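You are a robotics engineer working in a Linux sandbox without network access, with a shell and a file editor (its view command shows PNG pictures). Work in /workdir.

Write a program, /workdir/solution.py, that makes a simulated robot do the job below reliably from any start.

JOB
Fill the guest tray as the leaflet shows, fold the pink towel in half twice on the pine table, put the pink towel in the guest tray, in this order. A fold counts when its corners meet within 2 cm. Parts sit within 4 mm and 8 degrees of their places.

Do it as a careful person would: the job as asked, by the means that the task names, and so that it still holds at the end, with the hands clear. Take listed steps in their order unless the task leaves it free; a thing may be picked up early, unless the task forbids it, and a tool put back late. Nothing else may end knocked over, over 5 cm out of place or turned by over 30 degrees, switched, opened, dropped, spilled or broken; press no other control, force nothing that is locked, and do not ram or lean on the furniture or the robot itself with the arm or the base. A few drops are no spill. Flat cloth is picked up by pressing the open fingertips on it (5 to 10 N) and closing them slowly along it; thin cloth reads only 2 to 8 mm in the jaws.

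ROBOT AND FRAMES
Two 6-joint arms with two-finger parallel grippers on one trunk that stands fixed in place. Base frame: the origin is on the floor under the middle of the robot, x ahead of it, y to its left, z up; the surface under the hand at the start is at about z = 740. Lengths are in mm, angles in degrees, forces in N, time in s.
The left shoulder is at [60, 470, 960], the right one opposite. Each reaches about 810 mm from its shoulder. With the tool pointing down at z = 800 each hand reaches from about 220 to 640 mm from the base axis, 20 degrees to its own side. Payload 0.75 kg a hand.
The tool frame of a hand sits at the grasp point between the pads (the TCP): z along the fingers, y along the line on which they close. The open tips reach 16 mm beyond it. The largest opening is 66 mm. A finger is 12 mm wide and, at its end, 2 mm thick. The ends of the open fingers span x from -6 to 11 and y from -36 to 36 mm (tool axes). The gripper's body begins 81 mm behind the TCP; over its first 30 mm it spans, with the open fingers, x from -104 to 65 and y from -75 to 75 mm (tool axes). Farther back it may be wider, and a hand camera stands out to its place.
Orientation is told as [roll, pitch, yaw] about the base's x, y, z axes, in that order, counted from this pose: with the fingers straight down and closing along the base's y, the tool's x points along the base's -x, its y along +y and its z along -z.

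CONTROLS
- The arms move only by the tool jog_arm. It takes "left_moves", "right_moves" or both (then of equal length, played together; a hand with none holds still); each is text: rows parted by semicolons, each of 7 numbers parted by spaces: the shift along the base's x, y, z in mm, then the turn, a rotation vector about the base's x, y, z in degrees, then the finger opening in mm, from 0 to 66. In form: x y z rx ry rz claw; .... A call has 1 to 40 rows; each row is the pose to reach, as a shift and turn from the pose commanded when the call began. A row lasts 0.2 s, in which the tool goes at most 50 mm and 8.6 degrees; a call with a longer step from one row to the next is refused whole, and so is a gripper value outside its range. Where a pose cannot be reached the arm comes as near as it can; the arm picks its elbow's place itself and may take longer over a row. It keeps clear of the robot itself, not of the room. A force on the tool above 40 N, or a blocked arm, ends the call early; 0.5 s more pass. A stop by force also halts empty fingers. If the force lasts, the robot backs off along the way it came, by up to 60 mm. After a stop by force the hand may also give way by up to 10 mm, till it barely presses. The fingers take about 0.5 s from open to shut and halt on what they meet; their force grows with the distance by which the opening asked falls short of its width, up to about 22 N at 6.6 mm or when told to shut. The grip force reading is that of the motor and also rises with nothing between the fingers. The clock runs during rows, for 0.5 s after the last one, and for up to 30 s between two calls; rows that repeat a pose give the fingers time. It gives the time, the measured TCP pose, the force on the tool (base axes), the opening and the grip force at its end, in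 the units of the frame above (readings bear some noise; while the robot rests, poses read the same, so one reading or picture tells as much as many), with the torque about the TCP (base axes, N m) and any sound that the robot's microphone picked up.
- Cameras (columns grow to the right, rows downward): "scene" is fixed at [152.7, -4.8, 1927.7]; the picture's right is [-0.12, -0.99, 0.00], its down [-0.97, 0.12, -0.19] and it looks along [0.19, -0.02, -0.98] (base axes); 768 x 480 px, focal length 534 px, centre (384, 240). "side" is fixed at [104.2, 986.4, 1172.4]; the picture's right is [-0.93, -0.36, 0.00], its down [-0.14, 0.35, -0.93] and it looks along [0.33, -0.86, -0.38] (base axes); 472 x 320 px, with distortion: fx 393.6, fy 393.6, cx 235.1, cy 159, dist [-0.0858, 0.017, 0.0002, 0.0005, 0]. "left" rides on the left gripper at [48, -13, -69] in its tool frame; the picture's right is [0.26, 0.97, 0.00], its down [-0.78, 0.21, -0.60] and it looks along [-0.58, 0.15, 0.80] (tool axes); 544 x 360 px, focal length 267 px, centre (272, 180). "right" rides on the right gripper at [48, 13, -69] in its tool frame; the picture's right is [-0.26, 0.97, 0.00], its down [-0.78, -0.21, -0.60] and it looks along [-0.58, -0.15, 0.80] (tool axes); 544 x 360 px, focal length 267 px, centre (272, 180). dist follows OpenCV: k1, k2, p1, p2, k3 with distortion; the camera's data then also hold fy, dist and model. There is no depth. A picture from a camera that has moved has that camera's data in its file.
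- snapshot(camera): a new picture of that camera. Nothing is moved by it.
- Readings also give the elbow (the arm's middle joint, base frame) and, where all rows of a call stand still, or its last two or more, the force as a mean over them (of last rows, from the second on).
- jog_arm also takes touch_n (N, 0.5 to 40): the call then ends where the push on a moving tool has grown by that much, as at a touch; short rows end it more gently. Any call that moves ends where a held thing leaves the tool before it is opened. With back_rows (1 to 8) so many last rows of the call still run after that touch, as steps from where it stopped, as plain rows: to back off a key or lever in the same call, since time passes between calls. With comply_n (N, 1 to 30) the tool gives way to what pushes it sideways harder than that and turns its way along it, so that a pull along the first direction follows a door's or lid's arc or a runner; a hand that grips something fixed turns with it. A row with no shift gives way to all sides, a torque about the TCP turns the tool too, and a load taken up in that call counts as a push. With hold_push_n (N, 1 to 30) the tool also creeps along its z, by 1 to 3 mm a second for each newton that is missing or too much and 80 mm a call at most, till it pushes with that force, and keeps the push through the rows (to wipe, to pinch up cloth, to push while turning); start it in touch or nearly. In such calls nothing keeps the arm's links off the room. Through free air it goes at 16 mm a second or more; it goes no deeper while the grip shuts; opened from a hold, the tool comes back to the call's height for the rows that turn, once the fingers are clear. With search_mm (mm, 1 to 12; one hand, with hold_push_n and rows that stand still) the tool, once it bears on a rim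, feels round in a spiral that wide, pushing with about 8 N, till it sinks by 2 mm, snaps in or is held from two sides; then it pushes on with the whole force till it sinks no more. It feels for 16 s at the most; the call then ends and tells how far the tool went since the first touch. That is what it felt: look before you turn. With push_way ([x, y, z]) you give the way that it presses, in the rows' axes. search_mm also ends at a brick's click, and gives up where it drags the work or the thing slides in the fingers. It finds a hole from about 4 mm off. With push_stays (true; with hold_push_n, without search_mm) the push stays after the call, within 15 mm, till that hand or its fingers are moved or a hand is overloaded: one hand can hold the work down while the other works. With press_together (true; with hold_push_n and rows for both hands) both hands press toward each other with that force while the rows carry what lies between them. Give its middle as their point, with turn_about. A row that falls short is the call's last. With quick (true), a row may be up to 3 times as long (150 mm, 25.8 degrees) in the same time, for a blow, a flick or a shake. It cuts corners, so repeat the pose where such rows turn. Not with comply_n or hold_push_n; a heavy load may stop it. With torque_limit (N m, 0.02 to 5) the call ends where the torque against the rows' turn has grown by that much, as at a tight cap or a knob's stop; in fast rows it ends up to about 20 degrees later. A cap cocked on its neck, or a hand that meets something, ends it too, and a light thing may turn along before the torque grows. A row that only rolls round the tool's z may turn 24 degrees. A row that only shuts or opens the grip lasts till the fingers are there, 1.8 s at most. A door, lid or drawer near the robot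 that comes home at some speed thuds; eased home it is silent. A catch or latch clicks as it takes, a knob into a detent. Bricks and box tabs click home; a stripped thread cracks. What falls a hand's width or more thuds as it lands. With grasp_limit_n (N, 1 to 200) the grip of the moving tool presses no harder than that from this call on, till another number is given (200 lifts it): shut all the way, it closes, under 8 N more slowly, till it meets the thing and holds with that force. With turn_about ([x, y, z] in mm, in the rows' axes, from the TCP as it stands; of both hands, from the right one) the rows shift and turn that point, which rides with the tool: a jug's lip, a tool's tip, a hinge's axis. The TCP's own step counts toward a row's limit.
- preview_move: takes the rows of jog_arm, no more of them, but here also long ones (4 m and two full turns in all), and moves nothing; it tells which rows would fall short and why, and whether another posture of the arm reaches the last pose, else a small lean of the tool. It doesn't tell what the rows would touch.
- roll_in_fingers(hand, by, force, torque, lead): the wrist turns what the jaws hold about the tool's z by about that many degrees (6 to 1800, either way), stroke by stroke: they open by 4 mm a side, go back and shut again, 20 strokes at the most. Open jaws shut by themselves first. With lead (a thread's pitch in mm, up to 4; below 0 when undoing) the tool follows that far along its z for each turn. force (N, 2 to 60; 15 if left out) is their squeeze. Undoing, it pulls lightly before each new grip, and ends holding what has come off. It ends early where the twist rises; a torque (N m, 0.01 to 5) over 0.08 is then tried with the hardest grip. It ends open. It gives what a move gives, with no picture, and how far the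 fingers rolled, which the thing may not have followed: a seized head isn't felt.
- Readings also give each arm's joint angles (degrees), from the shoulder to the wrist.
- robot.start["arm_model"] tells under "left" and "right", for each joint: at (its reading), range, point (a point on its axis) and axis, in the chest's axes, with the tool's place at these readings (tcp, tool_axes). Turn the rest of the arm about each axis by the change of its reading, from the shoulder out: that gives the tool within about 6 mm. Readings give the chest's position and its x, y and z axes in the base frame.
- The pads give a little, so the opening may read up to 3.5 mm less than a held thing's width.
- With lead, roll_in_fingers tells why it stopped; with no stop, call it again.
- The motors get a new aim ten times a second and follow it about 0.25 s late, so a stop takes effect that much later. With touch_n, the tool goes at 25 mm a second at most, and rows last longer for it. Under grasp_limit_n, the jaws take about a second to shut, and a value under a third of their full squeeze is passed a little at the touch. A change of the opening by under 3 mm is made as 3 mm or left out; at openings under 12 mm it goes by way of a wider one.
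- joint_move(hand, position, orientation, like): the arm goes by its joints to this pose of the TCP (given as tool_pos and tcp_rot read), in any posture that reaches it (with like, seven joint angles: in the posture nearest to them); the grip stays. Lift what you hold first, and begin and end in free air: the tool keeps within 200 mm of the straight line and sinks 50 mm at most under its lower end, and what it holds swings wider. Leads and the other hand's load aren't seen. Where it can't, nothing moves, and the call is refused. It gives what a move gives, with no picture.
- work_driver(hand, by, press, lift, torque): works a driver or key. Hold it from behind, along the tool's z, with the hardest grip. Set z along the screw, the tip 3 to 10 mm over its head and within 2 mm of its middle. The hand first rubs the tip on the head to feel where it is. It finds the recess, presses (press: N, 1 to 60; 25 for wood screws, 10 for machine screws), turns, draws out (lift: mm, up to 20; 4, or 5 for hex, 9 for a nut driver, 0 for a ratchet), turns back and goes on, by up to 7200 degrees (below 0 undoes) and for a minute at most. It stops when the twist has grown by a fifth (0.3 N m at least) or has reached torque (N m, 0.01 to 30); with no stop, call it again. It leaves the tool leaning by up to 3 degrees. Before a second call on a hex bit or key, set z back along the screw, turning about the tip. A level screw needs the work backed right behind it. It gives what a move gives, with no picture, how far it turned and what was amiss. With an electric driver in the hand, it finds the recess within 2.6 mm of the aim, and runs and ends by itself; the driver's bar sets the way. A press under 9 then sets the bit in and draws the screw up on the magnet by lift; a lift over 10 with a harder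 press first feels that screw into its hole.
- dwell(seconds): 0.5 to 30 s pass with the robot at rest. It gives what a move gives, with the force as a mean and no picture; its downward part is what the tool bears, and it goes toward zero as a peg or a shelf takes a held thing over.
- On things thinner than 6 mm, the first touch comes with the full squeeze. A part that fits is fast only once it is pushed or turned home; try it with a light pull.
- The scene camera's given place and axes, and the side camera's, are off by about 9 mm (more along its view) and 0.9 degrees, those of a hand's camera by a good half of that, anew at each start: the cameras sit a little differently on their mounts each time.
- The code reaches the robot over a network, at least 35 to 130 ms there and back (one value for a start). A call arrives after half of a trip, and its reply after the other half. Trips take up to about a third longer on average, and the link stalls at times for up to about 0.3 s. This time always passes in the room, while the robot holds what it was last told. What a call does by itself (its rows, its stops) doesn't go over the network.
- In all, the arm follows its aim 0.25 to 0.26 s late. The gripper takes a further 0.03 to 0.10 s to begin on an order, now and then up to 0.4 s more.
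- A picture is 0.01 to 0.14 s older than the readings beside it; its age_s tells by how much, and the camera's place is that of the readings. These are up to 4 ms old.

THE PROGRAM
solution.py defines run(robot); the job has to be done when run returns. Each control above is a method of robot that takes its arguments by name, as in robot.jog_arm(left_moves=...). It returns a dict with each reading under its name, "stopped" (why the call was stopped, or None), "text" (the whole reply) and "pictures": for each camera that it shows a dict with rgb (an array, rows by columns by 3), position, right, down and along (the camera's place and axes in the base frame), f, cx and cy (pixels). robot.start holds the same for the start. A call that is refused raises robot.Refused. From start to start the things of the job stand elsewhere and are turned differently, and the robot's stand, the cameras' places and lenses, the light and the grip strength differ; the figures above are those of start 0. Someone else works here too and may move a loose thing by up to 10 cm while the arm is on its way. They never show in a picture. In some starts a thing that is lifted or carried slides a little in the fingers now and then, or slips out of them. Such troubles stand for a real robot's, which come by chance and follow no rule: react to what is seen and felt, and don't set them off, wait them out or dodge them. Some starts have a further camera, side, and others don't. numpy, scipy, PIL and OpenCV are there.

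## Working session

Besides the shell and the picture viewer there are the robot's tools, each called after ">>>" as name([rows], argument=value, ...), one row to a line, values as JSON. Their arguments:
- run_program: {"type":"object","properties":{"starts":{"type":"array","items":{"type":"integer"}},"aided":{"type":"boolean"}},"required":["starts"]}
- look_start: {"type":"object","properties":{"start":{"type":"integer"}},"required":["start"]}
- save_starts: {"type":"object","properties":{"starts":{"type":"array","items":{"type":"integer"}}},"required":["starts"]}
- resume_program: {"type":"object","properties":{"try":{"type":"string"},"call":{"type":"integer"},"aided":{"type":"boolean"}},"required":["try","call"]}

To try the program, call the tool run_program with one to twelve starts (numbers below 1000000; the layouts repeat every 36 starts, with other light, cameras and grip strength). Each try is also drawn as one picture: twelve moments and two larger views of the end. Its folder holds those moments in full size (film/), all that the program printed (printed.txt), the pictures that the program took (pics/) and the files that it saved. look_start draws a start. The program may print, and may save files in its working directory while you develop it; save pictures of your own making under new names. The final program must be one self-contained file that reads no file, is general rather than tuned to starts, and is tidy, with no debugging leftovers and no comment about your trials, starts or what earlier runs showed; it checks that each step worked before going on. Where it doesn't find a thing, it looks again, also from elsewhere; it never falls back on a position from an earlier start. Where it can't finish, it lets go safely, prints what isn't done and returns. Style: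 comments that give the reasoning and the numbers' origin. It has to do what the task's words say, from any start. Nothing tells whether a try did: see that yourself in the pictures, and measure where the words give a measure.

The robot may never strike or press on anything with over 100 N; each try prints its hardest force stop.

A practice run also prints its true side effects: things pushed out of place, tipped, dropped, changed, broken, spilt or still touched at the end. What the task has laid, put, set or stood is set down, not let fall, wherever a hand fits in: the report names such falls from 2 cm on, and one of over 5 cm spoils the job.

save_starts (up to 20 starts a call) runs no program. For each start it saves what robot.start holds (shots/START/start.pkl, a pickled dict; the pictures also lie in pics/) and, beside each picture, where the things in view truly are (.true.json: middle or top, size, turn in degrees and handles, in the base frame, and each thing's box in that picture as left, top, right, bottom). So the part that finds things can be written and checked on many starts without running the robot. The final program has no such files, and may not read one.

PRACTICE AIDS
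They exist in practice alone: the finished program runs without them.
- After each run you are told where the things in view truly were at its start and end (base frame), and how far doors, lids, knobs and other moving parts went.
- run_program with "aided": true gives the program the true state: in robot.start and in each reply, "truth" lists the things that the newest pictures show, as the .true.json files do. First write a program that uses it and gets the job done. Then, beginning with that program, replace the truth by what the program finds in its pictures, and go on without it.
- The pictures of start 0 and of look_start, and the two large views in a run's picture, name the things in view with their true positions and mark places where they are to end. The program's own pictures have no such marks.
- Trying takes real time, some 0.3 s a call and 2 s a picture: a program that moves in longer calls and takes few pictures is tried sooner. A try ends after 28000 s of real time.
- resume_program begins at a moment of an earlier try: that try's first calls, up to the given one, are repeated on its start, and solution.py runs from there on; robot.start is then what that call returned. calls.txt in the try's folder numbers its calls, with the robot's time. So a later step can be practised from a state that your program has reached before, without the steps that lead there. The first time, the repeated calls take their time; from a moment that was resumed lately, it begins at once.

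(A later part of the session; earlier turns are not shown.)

```bash
cd /workdir; wc -l src/*.py dev/*.py | tail -50; cat src/70_towel.py
```

```text
     9 dev/mont.py
     9 dev/mv.py
    19 dev/off.py
    21 dev/offt.py
    21 dev/pics.py
    32 dev/pin.py
    36 dev/replay.py
    13 dev/rp.py
    16 dev/show.py
     8 dev/sl.py
     8 dev/stops.py
    23 dev/t1.py
    24 dev/t10.py
    10 dev/t11.py
    19 dev/t12.py
    15 dev/t13.py
    16 dev/t14.py
    11 dev/t15.py
    20 dev/t16.py
     9 dev/t17.py
     8 dev/t18.py
    23 dev/t19.py
    34 dev/t2.py
    14 dev/t20.py
    20 dev/t21.py
    10 dev/t22.py
     7 dev/t23.py
     7 dev/t24.py
    14 dev/t25.py
    17 dev/t26.py
    13 dev/t27.py
    14 dev/t28.py
    34 dev/t29.py
    12 dev/t3.py
    12 dev/t30.py
     7 dev/t31.py
     8 dev/t4.py
    11 dev/t5.py
    11 dev/t6.py
    31 dev/t7.py
    10 dev/t8.py
    12 dev/t9.py
    11 dev/tile.py
    22 dev/top.py
     8 dev/tr.py
    28 dev/ts.py
    70 dev/tw.py
    68 dev/tw2.py
    76 dev/vis.py
  3888 total


# --------------------------------------------------------------------------
# Spreading, folding and stowing the towel
# --------------------------------------------------------------------------

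TIPS = np.array([2.5, 0.0, TIP])         # the middle between the fingertips, in tool axes
# The towel is strung out along this x, from where it hangs to where the left hand ends.
STRING_X, HANG_Y, STRING_END = 390.0, -10.0, 480.0
# How far inside a tip or an edge the inner finger pins the cloth. Less slips out.
EDGE_DEPTH, TIP_DEPTH, PACKET_DEPTH = 30.0, 40.0, 48.0
# How far along an edge from its corner one layer is held, and the strip and the
# packet. These are held near enough to their middle to hang straight.
BESIDE, ASIDE = 16.0, 55.0


def tips(hand):
    return hand.place + hand.axes @ TIPS


def over(spot, axes, height, opening=0.0):
    """The pose with the fingertips round a spot, the lower one so high over the table."""
    lowest = (np.vstack([finger_section(side, opening, 0) for side in (-1, 1)]) @ axes[2]).min()
    return at_height(spot - axes @ TIPS, TABLE_Z + height - lowest), axes


class Stance:
    """Where a hand holds cloth, with the jaws closing along `inward`. The fingers
    point that way by one of the `leans`, the first if possible. With flip = -1
    the cloth has been turned over, so that the fingers have changed sides."""

    def __init__(self, spot, inward, leans, flip=1, opening=0.0, height=0.0):
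        self.spot, self.inward, self.leans, self.flip = spot, inward, leans, flip
        self.opening, self.height = opening, height

    def axes(self, way, tilt, lean):
        return rot_vec(lean * np.cross(self.inward, UP)) @ tool_axes(heading(self.inward) + 90 * way * self.flip, tilt)


class Folder:
    """The towel begins as a heap, in which no corner can be told. But the lowest
    point of a hanging cloth is a corner, and the lowest point when it hangs by
    a corner is the opposite one. From those two it is spread, then folded."""

    def __init__(self, table):
        self.table, self.rig, self.world = table, table.rig, table.world
        self.folds = 0                       # 3 once it has been laid in the tray
        self.rounds = 0

    @property
    def home(self):
        """Where the near right corner is to lie: within both hands' reach, and clear of the tray."""
        return np.array([335.0, max(-8, self.table.tray.corners()[:, 1].max() + 80), TABLE_Z])

    # ---- holding cloth

    def strain(self, hand, stance, axes, heights):
        pose = over(stance.spot, axes, stance.height, stance.opening)
        # The robot keeps its hands off its own platform, which ends at x = 250.
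        if not (hand.can_reach(*pose) and hand.can_reach(*raised(pose, 40))) or (pose[0] - 60 * axes[:, 2])[0] < 256:
            return np.inf
        if self.table.clearance(gripper_points(hand, stance.opening), raised(pose, 1), heights) < 0:
            return np.inf
        q = hand.joints(*pose) - hand.zero
        return 0.03 * abs(q[5]) + 0.5 * np.maximum([abs(q[5]) - 145, 50 - q[2], 25 - q[4]], 0).sum()

    def choose(self, hand, *stances):
        """The cheapest tool axes for one hold through these stances, and their cost. A tilt
        about the closing line gains reach; it is the same in all, or the cloth would be wrung."""
        heights, best = self.table.heights(heap=0), (np.inf, None)
        for tilt, way in sorted(itertools.product(range(-44, 45, 4), (1, -1)), key=lambda pair: abs(pair[0])):
            cost, chosen = abs(tilt), []
            for stance in stances:
                if cost < best[0]:
                    options = [(abs(lean - stance.leans[0]), stance.axes(way, tilt, lean)) for lean in stance.leans]
                    more, axes = min(((more + self.strain(hand, stance, axes, heights), axes) for more, axes in options),
                                     key=lambda pair: pair[0])
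                    cost, chosen = cost + more, chosen + [axes]
            if cost < best[0]:
                best = (cost, chosen)
        return best

    def plan(self, hand, *stances):
        cost, chosen = self.choose(hand, *stances)
        if cost == np.inf:
            raise Failed("the towel lies out of the %s hand's reach" % hand.name)
        log('  plan',hand.name,'cost %.0f'%cost,[(round(np.degrees(np.arcsin(a[:,2]@s.inward))),np.int32(hand.joints(*over(s.spot,a,0))).tolist()) for a,s in zip(chosen,stances)])
        return chosen

    def pinch(self, strokes, depth, force=7.0):
        """The inner finger pins the cloth so deep inside an edge, while the outer one
        sweeps over the table and lifts the edge against it. Each hand's stroke is
        the edge, the way inward, and the (axes, opening) of each row."""
        rig = self.rig
        rows = {hand: [(*over(edge + inward * (depth - abs(axes[:, 1] @ inward) * opening / 2), axes, 1, opening), opening)
                       for axes, opening in steps] for hand, (edge, inward, steps) in strokes.items()}
        self.table.travel({hand: (*raised(poses[0], 45), poses[0][2]) for hand, poses in rows.items()}, 20)
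        for hand, poses in rows.items():
            rig.approach(hand, raised(poses[0], 3))
        # Five rows give the push time to find the table, whose height is known to 3 mm.
        rig.play({hand: poses[:1] * 4 + poses + poses[-1:] for hand, poses in rows.items()}, False,
                 hold_push_n=force, push_way=[0, 0, -1])
        rig.expect({})
        if any(hand.opening for hand in rows):
            rig.grip({hand: 0 for hand in rows}, 3)
        log('  closed',[(h.width,round((tips(h)-e)@u),round(tips(h)[2]-740)) for h,(e,u,s) in strokes.items()])
        for hand in rows:
            rig.jump(hand, *raised(hand.pose(), 30))
        self.check(*rows)

    @staticmethod
    def closing(axes, opening):
        return [(axes, width) for width in np.linspace(opening, 0, 9)]

    def check(self, *hands):
        """One layer reads 2.2 mm or more in the jaws."""
        if self.rig.stopped:
            raise Failed(self.rig.stopped)
        for hand in hands:
            if hand.width < 1.0:
                raise Failed("the %s hand has lost the towel" % hand.name)

    def haul(self, paths, step=28.0):
        self.rig.move(paths, step, free=False)
        self.check(*paths)

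    def release(self, outward):
        """The pinch in reverse: the inner finger stays, and the cloth unrolls after the outer one."""
        self.rig.play({hand: [(at_height(hand.place + way * opening / 2, hand.place[2] + abs(hand.axes[2, 1]) * opening / 2),
                               hand.axes, opening) for opening in (11, 22, 33, 44)] for hand, way in outward.items()}, False)
        self.rig.move({hand: [(hand.place + 15 * way + 60 * UP, hand.axes)] for hand, way in outward.items()}, 15)

    def inspect(self, goals):
        """Measure each hand's corner from close by, with the wrist as it will be at work."""
        self.table.travel({hand: (*self.table.look_pose(hand, corner.place + 30 * corner.inward, axes, 190), OPEN)
                           for hand, (corner, axes) in goals.items()}, 20)
        for hand, (corner, _) in goals.items():
            view = self.world.look(hand.name)
            was=corner.place
            corner.fit(view, 20)
            n=corner.fit(view, 8)
            log('  inspect',hand.name,n,corner.place-was,cerr(corner))
            if n < 2:
                raise Failed("a corner of the towel is not where it was")

    # ---- spreading

    def take_tip(self, hand, shape, ways):
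        """Pinch the outline's farthest point in the first of these ways that the hand
        can reach. Returns whether there was one."""
        for way in ways:
            tip, inward = shape.tip(toward(way))
            if self.take(hand, tip, inward):
                return True
        return False

    def take(self, hand, edge, inward, height=0.0):
        cost, chosen = self.choose(hand, Stance(edge + 10 * inward, inward, (5, 10, 15, 20), opening=56, height=height))
        if cost < np.inf:
            log('  take',hand.name,edge,heading(inward),'cost %.0f'%cost)
            self.pinch({hand: (edge, inward, self.closing(chosen[0], 56))}, TIP_DEPTH)
        return cost < np.inf

    def fetch(self, shape):
        """What only the right hand can reach, it brings to the middle of the table."""
        right, middle = self.rig.right, shape.outline.mean(0)
        if not (self.take_tip(right, shape, range(90, 450, 45))
                or any(self.take(right, middle - 10 * toward(way), toward(way), BOARD_Z) for way in (90, 45, 135, 0))):
            raise Failed("the towel lies out of reach")
        self.haul({right: [raised(right.pose(), 200), over(right.place, tool_axes(right.bearing(right.place), 25), 420)]})
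        self.put_down(right, np.array([STRING_X, 90, TABLE_Z]))

    def put_down(self, hand, spot):
        axes = tool_axes(hand.bearing(spot), 30)
        self.rig.move({hand: [over(spot, axes, height) for height in (max(tips(hand)[2] - TABLE_Z, 50), 50)]}, 28, free=False)
        self.rig.grip({hand: 40}, 2)
        self.rig.move({hand: [raised(hand.pose(), 70)]}, 20)

    def string_out(self):
        """Let the towel hang from the left hand, and lay it down as a rope along y."""
        left = self.rig.left
        top, end = np.array([STRING_X, HANG_Y, TABLE_Z + DIAGONAL + 35]), np.array([STRING_X, STRING_END, TABLE_Z + 25])
        hanging, upright = tool_axes(left.bearing(top), 20), tool_axes(0)
        self.haul({left: [raised(left.pose(), 150), (top, hanging)]}, 35)
        self.rig.robot.dwell(seconds=1)
        self.haul({left: [(top - 25 * UP, hanging), (top + 330 * LEFT - 400 * UP, upright), (end, upright)]})

    def take_diagonal(self, shape):
        """Get two opposite corners into the hands. Returns how much cloth is between them."""
        left, right = self.rig.hands
        # Each round begins elsewhere on the outline, so that a tangle is not met the same way twice.
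        if not self.take_tip(left, shape, 125 + 105 * self.rounds + np.arange(0, 360, 30)):
            self.fetch(shape)
            raise Failed("the towel had to be fetched")
        for _ in range(4):
            self.string_out()
            shape = Shape(self.world.look("scene"))
            length = norm((shape.tip(-LEFT)[0] - tips(left))[:2])
            show(self.table,'strung %.0f'%length)
            if length > DIAGONAL - TIP_DEPTH - 25:
                if not self.take_tip(right, shape, [-90]):
                    break
                return length - TIP_DEPTH
            self.release({left: LEFT})
            if not self.take_tip(left, shape, [-90]):
                break
        raise Failed("no two opposite corners of the towel were found")

    def pair(self, axes, x, height, span):
        """A pose for each hand, so far apart along y, over the towel's place."""
        middle = self.home[1] + LENGTH / 2
        return {hand: over(np.array([x, middle + hand.side * span / 2, 0]), axes[hand], height) for hand in self.rig.hands}

    def haul_pair(self, axes, *legs):
        poses = [self.pair(axes, *leg) for leg in legs]
        self.haul({hand: [pose[hand] for pose in poses] for hand in self.rig.hands})

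    def lay_out(self, axes, *legs):
        """Let the towel hang by a long edge, and lay it out away from the robot through these
        (distance, height). Its lower edge meets the table on the move, so that it trails."""
        x, span = self.home[0], LENGTH - 2 * BESIDE - 10
        if tips(self.rig.left)[2] < TABLE_Z + 200:
            self.haul_pair(axes, (x + 90, 200, span - 25))
        self.haul_pair(axes, (x + 60, 320, span - 20))
        film(self.table,'side')
        self.haul_pair(axes, (x - 20, 310, span), (x - 25, 290, span), (x + 30, 225, span),
                       *((x + distance, height, span) for distance, height in legs))

    def lay_triangles(self, span):
        """Laid down by its diagonal, the towel is two triangles, one partly on the other. Returns
        the upper one's apex, and the hand whose corner shares a short edge with that."""
        rig, (left, right) = self.rig, self.rig.hands
        axes = {left: tool_axes(0, 5), right: tool_axes(0, 20)}
        for slack in (90, 200):
            # Slack and a shake let both triangles drop; taut, they would stay rolled up.
            self.haul_pair(axes, (420, 250, span - 110), (410, 380 + slack / 3, span - slack))
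            shakes = [self.pair(axes, 410 + x, 380 + slack / 3 + z, span - slack) for x, z in ([(60, -40)] * 2 + [(-50, 30)] * 2) * 2 + [(0, 0)]]
            rig.play({hand: [poses[hand] for poses in shakes] for hand in rig.hands}, False, quick=True)
            film(self.table,'side')
            self.haul_pair(axes, (300, 350, span - 15), (290, 320, span - 10), (370, 220, span - 10), (500, 75, span - 10), (530, 35, span - 10))
            shape = Shape(self.world.look("scene"))
            apexes = {hand: shape.tip(toward(180 - 35 * hand.side))[0] for hand in rig.hands}
            show(self.table,'triangle')
            for hand in shape.uppermost(apexes):
                edges = np.array([at_height(tips(other), TABLE_Z) - apexes[hand] for other in (self.partner(hand), hand)])
                apex = Corner(apexes[hand], unit(edges), LAYER)
                ok=shape.has(apex,20)
                log('  apex',hand.name,np.int32(np.linalg.norm(edges, axis=1)),ok,round(apex.gap),cerr(apex))
                if ok and (np.abs(np.linalg.norm(edges, axis=1) - [LENGTH - 45, WIDTH - 50]) < [60, 100]).all():
                    return apex, hand
        raise Failed("the towel has not opened")

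    def partner(self, hand):
        return self.rig.right if hand is self.rig.left else self.rig.left

    def spread(self, shape):
        """Get a long edge into the hands, and lay the towel out by it."""
        apex, taker = self.lay_triangles(self.take_diagonal(shape))
        keeper = self.partner(taker)
        edge, inward = apex.beside(0, BESIDE + 6)
        end = Stance(self.home + [185, LENGTH / 2 + taker.side * (LENGTH / 2 - 21), 0], level([-1, -taker.side, 0]), (6, 12, 0), -1, height=25)
        taking, laying = self.plan(taker, Stance(edge + 10 * inward, inward, (4, 8, 12), opening=56), end)
        self.haul({taker: [over(tips(taker), taker.axes, 12)]})
        self.release({taker: taker.side * LEFT})
        self.pinch({taker: (edge, inward, self.closing(taking, 56))}, TIP_DEPTH)
        self.lay_out({taker: laying, keeper: keeper.axes}, (165, 70), (185, 25))
        self.release({taker: -end.inward, keeper: keeper.side * LEFT})

    # ---- folding

    def home_corners(self):
        """The two near corners as they are meant to lie."""
        return {self.rig.right: Corner(self.home, [LEFT, AHEAD], LAYER),
                self.rig.left: Corner(self.home + LENGTH * LEFT, [AHEAD, -LEFT], LAYER)}

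    @staticmethod
    def near_edge(hand, corner):
        """Where a hand holds the near edge beside its corner, and the way into the cloth there."""
        return corner.beside(0 if hand.side < 0 else 1, BESIDE)

    def landing(self, hand, corner):
        """Where a hand lets go of a corner, so that it falls on this one."""
        edge, inward = self.near_edge(hand, corner)
        return Stance(edge + EDGE_DEPTH * inward, inward, (5, 10), height=LAYER + 8)

    def first_stances(self, hand, corner):
        edge, inward = self.near_edge(hand, corner)
        return Stance(edge + 8 * inward, inward, (5, 9), opening=44), self.landing(hand, self.home_corners()[hand])

    def first_fold(self, held):
        """Pick the towel up by the corners of a long edge, lay half of it down, and bring
        those corners back onto the other two. That makes a strip along y."""
        rig = self.rig
        plans = {hand: self.plan(hand, *self.first_stances(hand, corner)) for hand, corner in held.items()}
        seen = {hand: corner.place for hand, corner in held.items()}
        self.inspect({hand: (corner, plans[hand][0]) for hand, corner in held.items()})
        self.pinch({hand: (*self.near_edge(hand, corner), self.closing(plans[hand][0], 44)) for hand, corner in held.items()},
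                   EDGE_DEPTH)
        axes = {hand: plans[hand][1] for hand in rig.hands}
        for _ in range(3):
            self.lay_out(axes, (160, 100))
            shape, lower = Shape(self.world.look("scene")), self.home_corners()
            ok=[shape.has(corner, 45) for corner in lower.values()]
            show(self.table,'half %s %s'%(ok,[(c.place,round(c.gap),cerr(c)) for c in lower.values()]))
            if all(ok) and self.long_edge(lower):
                break
        else:
            raise Failed("the towel does not hang flat")
        for hand in rig.hands:    # the scene camera errs here as it did at the corners now held
            lower[hand].place = lower[hand].place + held[hand].place - seen[hand]
        # The hands stop short, where the lower corners still show, since those may have been dragged.
        self.haul({hand: [over(self.landing(hand, corner).spot + short * AHEAD, axes[hand], height)
                          for short, height in ((90, 92), (60, 66), (35, 38))] for hand, corner in lower.items()}, 20)
        for hand, corner in lower.items():
            was=corner.place
            n=corner.fit(self.world.look(hand.name), 16, (44, 80) if hand is rig.left else (80, 44))
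            log('  hover',hand.name,n,corner.place-was,cerr(corner))
        ends = {hand: self.landing(hand, corner) for hand, corner in lower.items()}
        self.haul({hand: [over(end.spot, axes[hand], end.height + more) for more in (10, 0)] for hand, end in ends.items()}, 12)
        log('  landed',[(np.round(h.place-over(e.spot,axes[h],e.height)[0],1).tolist(),h.width) for h,e in ends.items()]); show(self.table,'landed')
        self.release({hand: -end.inward for hand, end in ends.items()})

    def turn_over(self, hand, goal):
        """Swing the held end of the strip through an arch, a little lower than half the strip is long."""
        start, path = tips(hand), []
        for t in np.linspace(0, 1, 15)[1:]:
            done = (1 - np.cos(np.pi * t)) / 4 + t / 2
            path.append(over(start + done * (goal[0] + goal[1] @ TIPS - start), hand.between(hand.pose(), goal, done)[1],
                             150 * np.sin(np.pi * t) + 20 + 16 * t))
        self.rig.play({hand: path}, False)
        self.check(hand)

    def second_fold(self, corners):
        """The left end goes onto the right one. Only the left hand reaches both."""
        left = self.rig.left

        def stances():
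            (edge, inward), (target, back) = corners[3].beside(0, ASIDE), corners[0].beside(1, ASIDE)
            # Carrying shifts the upper layers outward by about 10 mm, so they are laid 5 mm short.
            return (Stance(edge + 10 * inward, inward, (14,), opening=44),
                    Stance(target + (EDGE_DEPTH - 3) * back, back, (15, 10, 5, 0, -5, -10), -1, height=18))

        taking, laying = self.plan(left, *stances())
        self.inspect({left: (corners[0], laying)})
        self.inspect({left: (corners[3], taking)})
        source, target = stances()
        taking, laying = self.plan(left, source, target)
        self.pinch({left: (*corners[3].beside(0, ASIDE), self.closing(taking, 44))}, EDGE_DEPTH, 5)
        show(self.table,'pinched')
        self.turn_over(left, over(target.spot, laying, 0))
        self.haul({left: [over(target.spot, laying, 18)]}, 8)
        log('  landed',left.place-over(target.spot,laying,18)[0],left.width)
        self.release({left: -target.inward})

    def stow(self, corner):
        """Take the packet by its open end, which locks the corners together, and lay it along the bay."""
        right, tray = self.rig.right, self.table.tray
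        ahead = level(tray.pose()[1][:, 0])
        # The grip is 35 mm inside the packet's end and 15 mm beside its middle.
        spot = tray.place + tray.pose()[1] @ (TOWEL_BAY[0] + [35 - LENGTH / 4, WIDTH / 4 + 2 - ASIDE, 0])

        def plan():
            edge, inward = corner.beside(1, ASIDE)
            return self.plan(right, Stance(edge + 20 * inward, inward, (20,), opening=60),
                             Stance(edge + 38 * inward, inward, (45, 41, 37), opening=30),
                             Stance(spot, ahead, (25, 20, 15, 10), height=17))

        self.inspect({right: (corner, plan()[0])})
        first, last, laying = plan()
        edge, inward = corner.beside(1, ASIDE)
        # The hand leans over as it closes, so that one tip stays on the table and the other on the 20 mm stack.
        stroke = [blend((edge, first), (edge, last), t)[1] for t in np.linspace(0, 1, 7) ** 1.5]
        self.pinch({right: (edge, inward, [(axes, 20 / abs(axes[2, 1])) for axes in stroke])}, PACKET_DEPTH, 5)
        show(self.table,'scooped')
        start, upright = tips(right), rot_z(heading(inward) - heading(ahead)) @ laying
        self.haul({right: [over(start + 30 * inward, upright, 120), over(start + 110 * inward, upright, 250)]}, 20)
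        self.haul({right: [over(spot + 175 * ahead, laying, 255)]}, 22)
        show(self.table,'hanging'); film(self.table,'side')
        self.haul({right: [over(spot + along * ahead, laying, height) for along, height in ((172, 205), (50, 75), (0, 35), (0, 17))]}, 20)
        show(self.table,'laid')
        self.rig.grip({right: right.width + 18}, 2)
        self.rig.move({right: [(right.place - 25 * ahead + 22 * UP, right.axes), (right.place - 30 * ahead + 80 * UP, right.axes)]}, 10)

    # ---- judging, and the next step

    @staticmethod
    def long_edge(corners):
        one, other = corners.values()
        return bool(one and other) and abs(norm(one.place - other.place) - LENGTH) < 28

    @staticmethod
    def measures(shape, corners, length, width):
        """Whether the towel lies as a rectangle of this size along y and x, with all four corners."""
        if None in corners:
            return False
        sides = [norm(corners[k].place - corners[k - 1].place) for k in range(4)]
        log('  sides',np.int32(sides),'area %.2f'%(shape.area/length/width))
        return (max(abs(sides[0] - length), abs(sides[2] - length) - 15, abs(sides[1] - width), abs(sides[3] - width)) < 22
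                and 0.93 < shape.area / (length * width) < 1.2)

    def is_stowed(self, shape):
        inside = (shape.outline - self.table.tray.place) @ self.table.tray.pose()[1] - TOWEL_BAY[0]
        return (np.abs(inside[:, :2]) < TOWEL_BAY[1] + 12).all() and 0.9 < shape.area / (LENGTH * WIDTH / 4) < 1.4

    def step(self, shape):
        """Do what comes next for the towel as it lies."""
        left, right = self.rig.hands
        corners = shape.corners(LAYER * 2 ** min(self.folds, 2))
        show(self.table,'STEP folds %d area %.2f %s'%(self.folds,shape.area/LENGTH/WIDTH,[c and round(c.gap) for c in corners]))
        if self.folds == 2 and self.measures(shape, corners, LENGTH / 2 + 8, WIDTH / 2 + 8):
            checkpoint('fold2_%d'%self.rounds,self)
            self.stow(corners[0])
            self.folds = 3
            return
        if self.folds == 1 and self.measures(shape, corners, LENGTH, WIDTH / 2 + 4):
            checkpoint('fold1_%d'%self.rounds,self)
            self.second_fold(corners)
            self.folds = 2
            return
        self.folds = 0
        near = {right: corners[0], left: corners[3]}
        if (shape.area > 0.7 * LENGTH * WIDTH and self.long_edge(near)
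                and all(self.choose(hand, *self.first_stances(hand, corner))[0] < np.inf for hand, corner in near.items())):
            checkpoint('flat_%d'%self.rounds,self)
            self.first_fold(near)
            self.folds = 1
            return
        self.spread(shape)

    def recover(self):
        """After a mishap: lay down what is still held."""
        for hand in self.rig.hands:
            if hand.opening == 0 and hand.width < 1.0:
                self.rig.grip({hand: 40})
                self.rig.move({hand: [raised(hand.pose(), 50)]}, 20)
        holding = [hand for hand in self.rig.hands if hand.opening == 0]
        for hand in holding:
            high = tips(hand)[2] > TABLE_Z + 70
            if high:
                self.put_down(hand, np.array([STRING_X + 30, 150 + 130 * hand.side, TABLE_Z]))
            else:
                self.rig.move({hand: [over(tips(hand), hand.axes, 8)]}, 10, free=False)
                self.release({hand: level(self.centre - tips(hand)) * -1})

    def work(self):
        trouble = "it does not come to lie as it should"
        for self.rounds in range(24):
            view = self.table.overview()
            self.table.follow(view, self.table.tray)
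            shape = Shape(view)
            self.centre = shape.outline.mean(0)
            if self.folds == 3 and self.is_stowed(shape):
                return
            try:
                self.step(shape)
            except Failed as failure:
                trouble = str(failure)
                log('FAILED',trouble)
                self.recover()
        raise Failed("the towel is not %s: %s" % ("folded" if self.folds < 2 else "in the tray", trouble))
```

```bash
cd /workdir; cat src/10_motion.py; ls src; wc -l src/*
```

```text
import copy
import itertools

import cv2
import numpy as np
from scipy import ndimage, optimize
from scipy.spatial import ConvexHull
from scipy.spatial.transform import Rotation

TABLE_Z = 740.0
UP = np.array([0.0, 0.0, 1.0])


class Failed(Exception):
    """A step that did not work out; the message says which."""


# --------------------------------------------------------------------------
# Geometry and kinematics
# --------------------------------------------------------------------------

DOWN = np.diag([-1.0, 1.0, -1.0])    # tool axes at roll = pitch = yaw = 0
# Link sizes, read off robot.start["arm_model"].
UPPER_ARM = np.array([60.0, 0.0, 300.0])
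FOREARM = 300.0
WRIST_TO_TCP = 199.7
TIP = 16.0                           # the fingertips reach this far past the TCP
OPEN = 66.0


def unit(v):
    v = np.asarray(v, float)
    return v / (np.linalg.norm(v, axis=-1, keepdims=True) + 1e-12)


def norm(v):
    return float(np.linalg.norm(v))


def wrap(angle, period=360.0):
    return (angle + period / 2) % period - period / 2


def heading(v):
    return float(np.degrees(np.arctan2(v[1], v[0])))


def toward(angle):
    a = np.radians(angle)
    return np.array([np.cos(a), np.sin(a), 0.0])


def at_height(p, z):
    return np.array([p[0], p[1], z], float)


def rot_z(angle):
    c, s = np.cos(np.radians(angle)), np.sin(np.radians(angle))
    return np.array([[c, -s, 0], [s, c, 0], [0, 0, 1]])


def rot_y(angle):
    c, s = np.cos(np.radians(angle)), np.sin(np.radians(angle))
    return np.array([[c, 0, s], [0, 1, 0], [-s, 0, c]])


def rot_vec(v):
    return cv2.Rodrigues(np.radians(np.asarray(v, float)))[0]


def turn_between(a, b):
    """Rotation vector in degrees, base axes, that takes axes a to axes b."""
    return Rotation.from_matrix(b @ a.T).as_rotvec(degrees=True)


def tool_axes(yaw, tilt=0.0, spin=0.0):
    """Fingers lean by tilt toward the heading yaw. Without spin they close
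    level, across that heading, and the hand's camera looks along it."""
    return rot_z(yaw) @ rot_y(-tilt) @ rot_z(spin) @ DOWN


class Hand:
    """One arm: its kinematics, what has been learnt about its errors, and
    its latest readings."""

    def __init__(self, name, start):
        self.name = name
        self.side = 1 if name == "left" else -1
        self.shoulder = (np.array(start["arm_model"][name]["point"][1])
                         + start["chest position"])
        self.zero = np.zeros(6)          # true joint angles minus read ones
        self.shift = np.zeros(3)         # the shoulder's true place minus the told one
        self.lag_bias = np.zeros((2, 6))
        self.forward = np.ones(6, int)   # the way that each joint last went
        self.extra = np.zeros(6)         # the lag that lag_band did not foresee, last time in free air
        self.opening = OPEN              # as commanded
        self.read(start)
        self.command = self.q            # the joint angles of the commanded pose
        self.in_step = False             # whether that is known exactly

    def read(self, reply):
        axes = Rotation.from_euler("xyz", reply[self.name + "_tcp_rot"], degrees=True).as_matrix() @ DOWN
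        rough = np.delete(reply[self.name + "_joint angles"], 2)
        # The tool's pose is told more finely than the joints, except with the arm straight.
        fine = self.joints(reply[self.name + "_tool_pos"] + self.shift, axes, rough)
        self.q = fine if fine is not None and np.abs(fine - rough).max() < 1 else rough
        self.width = reply[self.name + "_width"]
        self.force = np.array(reply[self.name + "_contact_force"])

    def chain(self, q):
        """Elbow, wrist, TCP and tool axes at the joint angles q."""
        axes = rot_z(-self.side * q[0]) @ rot_y(q[1])
        elbow = self.shoulder + axes @ UPPER_ARM
        axes = axes @ rot_y(q[2])
        wrist = elbow + FOREARM * axes[:, 2]
        axes = axes @ rot_z(-self.side * q[3]) @ rot_y(q[4]) @ rot_z(-self.side * q[5])
        return elbow, wrist, wrist + WRIST_TO_TCP * axes[:, 2], axes

    def tool(self, q):
        return self.chain(q)[2:]

    def joints(self, p, axes, like=None):
        """Joint angles for a tool pose, elbow up, or None beyond the reach."""
        w = np.asarray(p) - WRIST_TO_TCP * axes[:, 2] - self.shoulder
        d, upper = norm(w), norm(UPPER_ARM)
        if not 60 < d < upper + FOREARM:
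            return None
        aim = np.degrees(np.arctan2(norm(w[:2]), w[2]))
        lift = aim - np.degrees(np.arccos((upper ** 2 + d * d - FOREARM ** 2) / (2 * upper * d))
                                + np.arctan2(UPPER_ARM[0], UPPER_ARM[2]))
        fore = aim + np.degrees(np.arccos((FOREARM ** 2 + d * d - upper ** 2) / (2 * FOREARM * d)))
        m = (rot_z(heading(w)) @ rot_y(fore)).T @ axes
        roll, pitch = heading(m[:, 2]), np.degrees(np.arccos(np.clip(m[2, 2], -1, 1)))
        spin = heading(((rot_z(roll) @ rot_y(pitch)).T @ m)[:, 0])
        s = -self.side
        q = np.array([s * heading(w), lift, fore - lift, s * roll, pitch, s * spin])
        if like is not None and abs(wrap(q[3] - like[3])) > 90:
            q[3:] = wrap(q[3] + 180), -q[4], wrap(q[5] + 180)    # the mirrored wrist
        return q

    def can_reach(self, p, axes):
        """Within the joint ranges of arm_model by a margin, and off the
        straight elbow and straight wrist, where small moves need large turns."""
        q = self.joints(p, axes)
        if q is None:
            return False
        q = q - self.zero
        return bool(-45 < q[1] < 66 and 42 < q[2] < 160 and abs(q[3]) < 100
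                    and 10 < q[4] < 120 and abs(q[5]) < 168)

    def can_pass(self, p, axes):
        """Whether rows may lead through this pose. Near a straight wrist the arm would flip over."""
        q = self.joints(p, axes)
        return q is None or bool(q[2] < 165 and abs(q[3]) < 110 and q[4] > 9)

    def leaned(self, p, axes):
        """These tool axes, leant away from the shoulder no more than it takes
        to bring p within reach. The wrist then comes up to 200 mm nearer."""
        outward = unit(np.asarray(p) - self.shoulder)
        pivot = unit(np.cross(axes[:, 2], outward))
        for angle in np.arange(0, np.degrees(np.arccos(np.clip(axes[:, 2] @ outward, -1, 1))) + 1):
            leant = rot_vec(angle * pivot) @ axes
            q = self.joints(p, leant)
            if q is not None and q[1] - self.zero[1] < 67.5 and q[2] > 39:
                return leant
        raise Failed("the %s hand cannot reach %s" % (self.name, np.round(p)))

    def pose(self):
        """Where the TCP truly is, and the tool's axes."""
        return self.tool(self.q + self.zero)

    @property
    def place(self):
        return self.pose()[0]

    @property
    def axes(self):
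        return self.pose()[1]

    def bearing(self, p):
        return heading(np.asarray(p)[:2] - self.shoulder[:2])

    def between(self, a, b, t):
        """A fraction t of the way from pose a to pose b. The tool turns the
        way round that keeps the wrist off its stop, which lies straight back."""
        first, last = (wrap(heading(axes[:, 1]) - 90 - self.bearing(p)) + self.bearing(p) for p, axes in (a[:2], b[:2]))
        rest = turn_between(rot_z(last - first) @ a[1], b[1])
        return a[0] + t * (b[0] - a[0]), rot_vec(t * rest) @ rot_z(t * (last - first)) @ a[1]

    def lag_band(self, q):
        """Command minus angle at which each joint slides backward (row 0) and
        forward (row 1). Measured by stepping the joints to and fro; the
        shoulder's share grows with the lever of the arm's weight."""
        elbow, wrist = self.chain(q)[:2]
        lever = norm((elbow - self.shoulder)[:2]) + norm((wrist - self.shoulder)[:2])
        return self.lag_bias + [[-0.17, -0.5 - 0.0033 * lever, -0.6, -0.17, -0.33, -0.12],
                                [0.17, 0.3 - 0.00103 * lever, 0.18, 0.17, 0.02, 0.2]]


def blend(a, b, t):
    """The pose a fraction t of the straight way from pose a to pose b."""
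    return a[0] + t * (np.asarray(b[0]) - a[0]), rot_vec(t * turn_between(a[1], b[1])) @ a[1]


def rows_needed(a, b, step, turn=7.0):
    return max(1, int(np.ceil(max(norm(np.asarray(b[0]) - a[0]) / step, norm(turn_between(a[1], b[1])) / turn))))


class Rig:
    """Moves the hands through true poses and takes pictures."""

    def __init__(self, robot):
        self.robot = robot
        self.left, self.right = Hand("left", robot.start), Hand("right", robot.start)
        self.hands = (self.left, self.right)
        self.stopped, self.short = None, False

    def note(self, reply):
        for hand in self.hands:
            hand.read(reply)
        self.stopped = reply["stopped"]
        self.short = "hand out of reach" in reply["text"]    # which ends the call for both hands
        self.time = reply["time"]

    def jump(self, hand, p, axes):
        """Go by the joints to a pose in free air. Unlike the rows, this order
        is absolute, so afterwards the commanded pose is known exactly."""
        command = hand.joints(p, hand.leaned(p, axes)) - hand.zero
        p, axes = hand.tool(command)
        angles = Rotation.from_matrix(axes @ DOWN).as_euler("xyz", degrees=True)
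        try:
            self.note(self.robot.joint_move(hand=hand.name, position=(p - hand.shift).tolist(),
                                            orientation=angles.tolist(), like=np.insert(command, 2, 0).tolist()))
        except self.robot.Refused as refusal:
            raise Failed(str(refusal)) from None
        hand.command, hand.in_step, hand.extra = command, not self.stopped, np.zeros(6)

    def play(self, paths, free=True, **options):
        """Run each hand through its list of poses, one pose a row; a third
        entry in a pose sets the opening. Every joint is commanded ahead of
        its aim by the lag at which it begins to slide, since the dead band
        would otherwise cost up to 25 mm at the tool. `free` says that nothing
        is touched, so that the lag at the end can be learnt from."""
        commands, ends, each = {}, {}, np.arange(6)
        for hand, path in paths.items():
            q, last = hand.q, hand.place
            commands[hand] = [(*hand.tool(hand.command), hand.opening)]
            for pose in path:
                aim = hand.joints(pose[0], hand.leaned(pose[0], pose[1]), q + hand.zero) - hand.zero
                # Turning back costs more in accuracy than a quarter of a degree is worth.
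                goes = np.abs(aim - q) > np.where((aim > q) == hand.forward, 0.1, 0.25)
                hand.forward, q = np.where(goes, aim > q, hand.forward), np.where(goes, aim, q)
                hand.extra, last = hand.extra * np.exp(-norm(pose[0] - last) / 200), pose[0]
                command = aim + hand.lag_band(aim)[hand.forward, each] + hand.extra
                commands[hand].append((*hand.tool(command), pose[2] if len(pose) > 2 else commands[hand][-1][2]))
            ends[hand] = (command, np.abs(aim - hand.q) > 1)
        self.send(commands, options)
        for hand, (command, moved) in ends.items():
            hand.command = command
            if self.stopped:
                # The command was cut short and has been set to where the tool is.
                hand.command, hand.in_step = hand.q, False
            elif self.short or options.get("hold_push_n"):
                # The robot has changed the command, to keep clear of itself or to keep up the push.
                hand.command, hand.in_step = hand.q + hand.lag_band(hand.q)[hand.forward, each], False
            elif free:
                unforeseen = command - hand.q - hand.lag_band(hand.q)[hand.forward, each]
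                if hand.in_step:
                    learnt = 0.2 * moved * np.clip(unforeseen, -0.6, 0.6)
                    hand.lag_bias[hand.forward, each] += learnt
                else:    # most likely the command was not what it was taken for
                    learnt = 0.7 * moved * unforeseen
                    hand.command = command - learnt
                hand.extra = np.clip(unforeseen - learnt, -1.5, 1.5)

    def send(self, commands, options):
        """Send lists of commanded poses, each beginning with the present one."""
        fine = {hand: poses[:1] for hand, poses in commands.items()}
        stretch = 3 if options.get("quick") else 1
        for k in range(1, len(next(iter(commands.values())))):
            # A row may go 50 mm and 8.6 degrees at most.
            n = max(rows_needed(c[k - 1], c[k], 49 * stretch, 8.4 * stretch) for c in commands.values())
            for hand, c in commands.items():
                fine[hand] += [(*blend(c[k - 1], c[k], i / n), c[k][2]) for i in range(1, n + 1)]
        for first in range(0, len(next(iter(fine.values()))) - 1, 40):
            rows = {}
            for hand, poses in fine.items():
                p0, axes0, _ = poses[first]
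                part = poses[first + 1:first + 41]
                rows[hand.name + "_moves"] = "; ".join(
                    " ".join("%.3f" % v for v in (*(p - p0), *turn_between(axes0, axes), opening))
                    for p, axes, opening in part)
                hand.opening = part[-1][2]
            self.note(self.robot.jog_arm(**rows, **options))
            if self.stopped:
                return

    def move(self, goals, step=35.0, free=True, **options):
        """Move in straight lines through each hand's list of poses, the hands
        in step, by about `step` mm a row, easing into the last pose."""
        paths = {hand: [] for hand in goals}
        last = {hand: hand.pose() for hand in goals}
        legs = len(next(iter(goals.values())))
        for k in range(legs):
            n = max(rows_needed(last[hand], poses[k], step) for hand, poses in goals.items())
            parts = np.arange(1, n + 1) / n
            if k == legs - 1 and max(norm(poses[k][0] - last[hand][0]) for hand, poses in goals.items()) > 12 * n:
                parts = np.insert(parts, n - 1, 1 - 0.3 / n)
            for hand, poses in goals.items():
                paths[hand] += [blend(last[hand], poses[k], t) + tuple(poses[k][2:]) for t in parts]
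                last[hand] = poses[k]
        self.play(paths, free, **options)

    def expect(self, goals):
        """Make sure that the last move ran to its end and got there."""
        if self.stopped:
            raise Failed(self.stopped)
        for hand, pose in goals.items():
            if norm(hand.place - pose[0]) > 25:
                raise Failed("the %s hand fell short of its aim" % hand.name)

    def approach(self, hand, pose):
        """Come down onto a pose from 16 mm above and a little aside, so that
        the shoulder's joints and the elbow all arrive in a definite direction."""
        wrist = pose[0] - WRIST_TO_TCP * pose[1][:, 2] - hand.shoulder
        aside = rot_z(heading(wrist)) @ [4.5 if wrist[2] > 0 else -4.5, 4, 0]
        self.play({hand: [(pose[0] + height * UP + share * aside, pose[1])
                          for height, share in ((14, 1), (16, 1), (9, 0.5), (3, 0), (0, 0))]})

    def settle(self, hand, pose, within=1.0, tries=3):
        """Approach a pose again until the hand is no further off than `within`,
        or twice that in height; returns how far off it is. A joint that turns back
        for a small step misses by up to 5 mm, but the same approach repeats to 0.7 mm."""
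        for left in range(tries, -1, -1):
            off = norm((hand.place - pose[0]) * [1, 1, 0.5])
            if off <= within or not left:
                return off
            self.approach(hand, pose)

    def grip(self, openings, rows=1, relax=False, **options):
        """Change the openings evenly over some rows. The arms keep their push or,
        to relax, give it up. The gripper leaves out steps of under 3 mm."""
        commands, ends = {}, {}
        for hand, opening in openings.items():
            ends[hand] = hand.q + hand.lag_band(hand.q).mean(0) if relax else hand.command
            first = np.clip(hand.width if opening > hand.opening else hand.opening, 0, OPEN)
            commands[hand] = [(*hand.tool(hand.command), hand.opening)] + [(*hand.tool(ends[hand]), hand.opening)] * relax
            commands[hand] += [(*hand.tool(ends[hand]), w) for w in np.linspace(first, opening, rows + 1)[1:]]
        self.send(commands, options)
        for hand, command in ends.items():
            hand.command, hand.in_step = (hand.q, False) if self.stopped else (command, hand.in_step)
10_motion.py
20_shapes.py
30_vision.py
40_table.py
50_parts.py
60_cloth.py
70_towel.py
   351 src/10_motion.py
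    74 src/20_shapes.py
   494 src/30_vision.py
   168 src/40_table.py
   399 src/50_parts.py
   133 src/60_cloth.py
   460 src/70_towel.py
  2079 total
```

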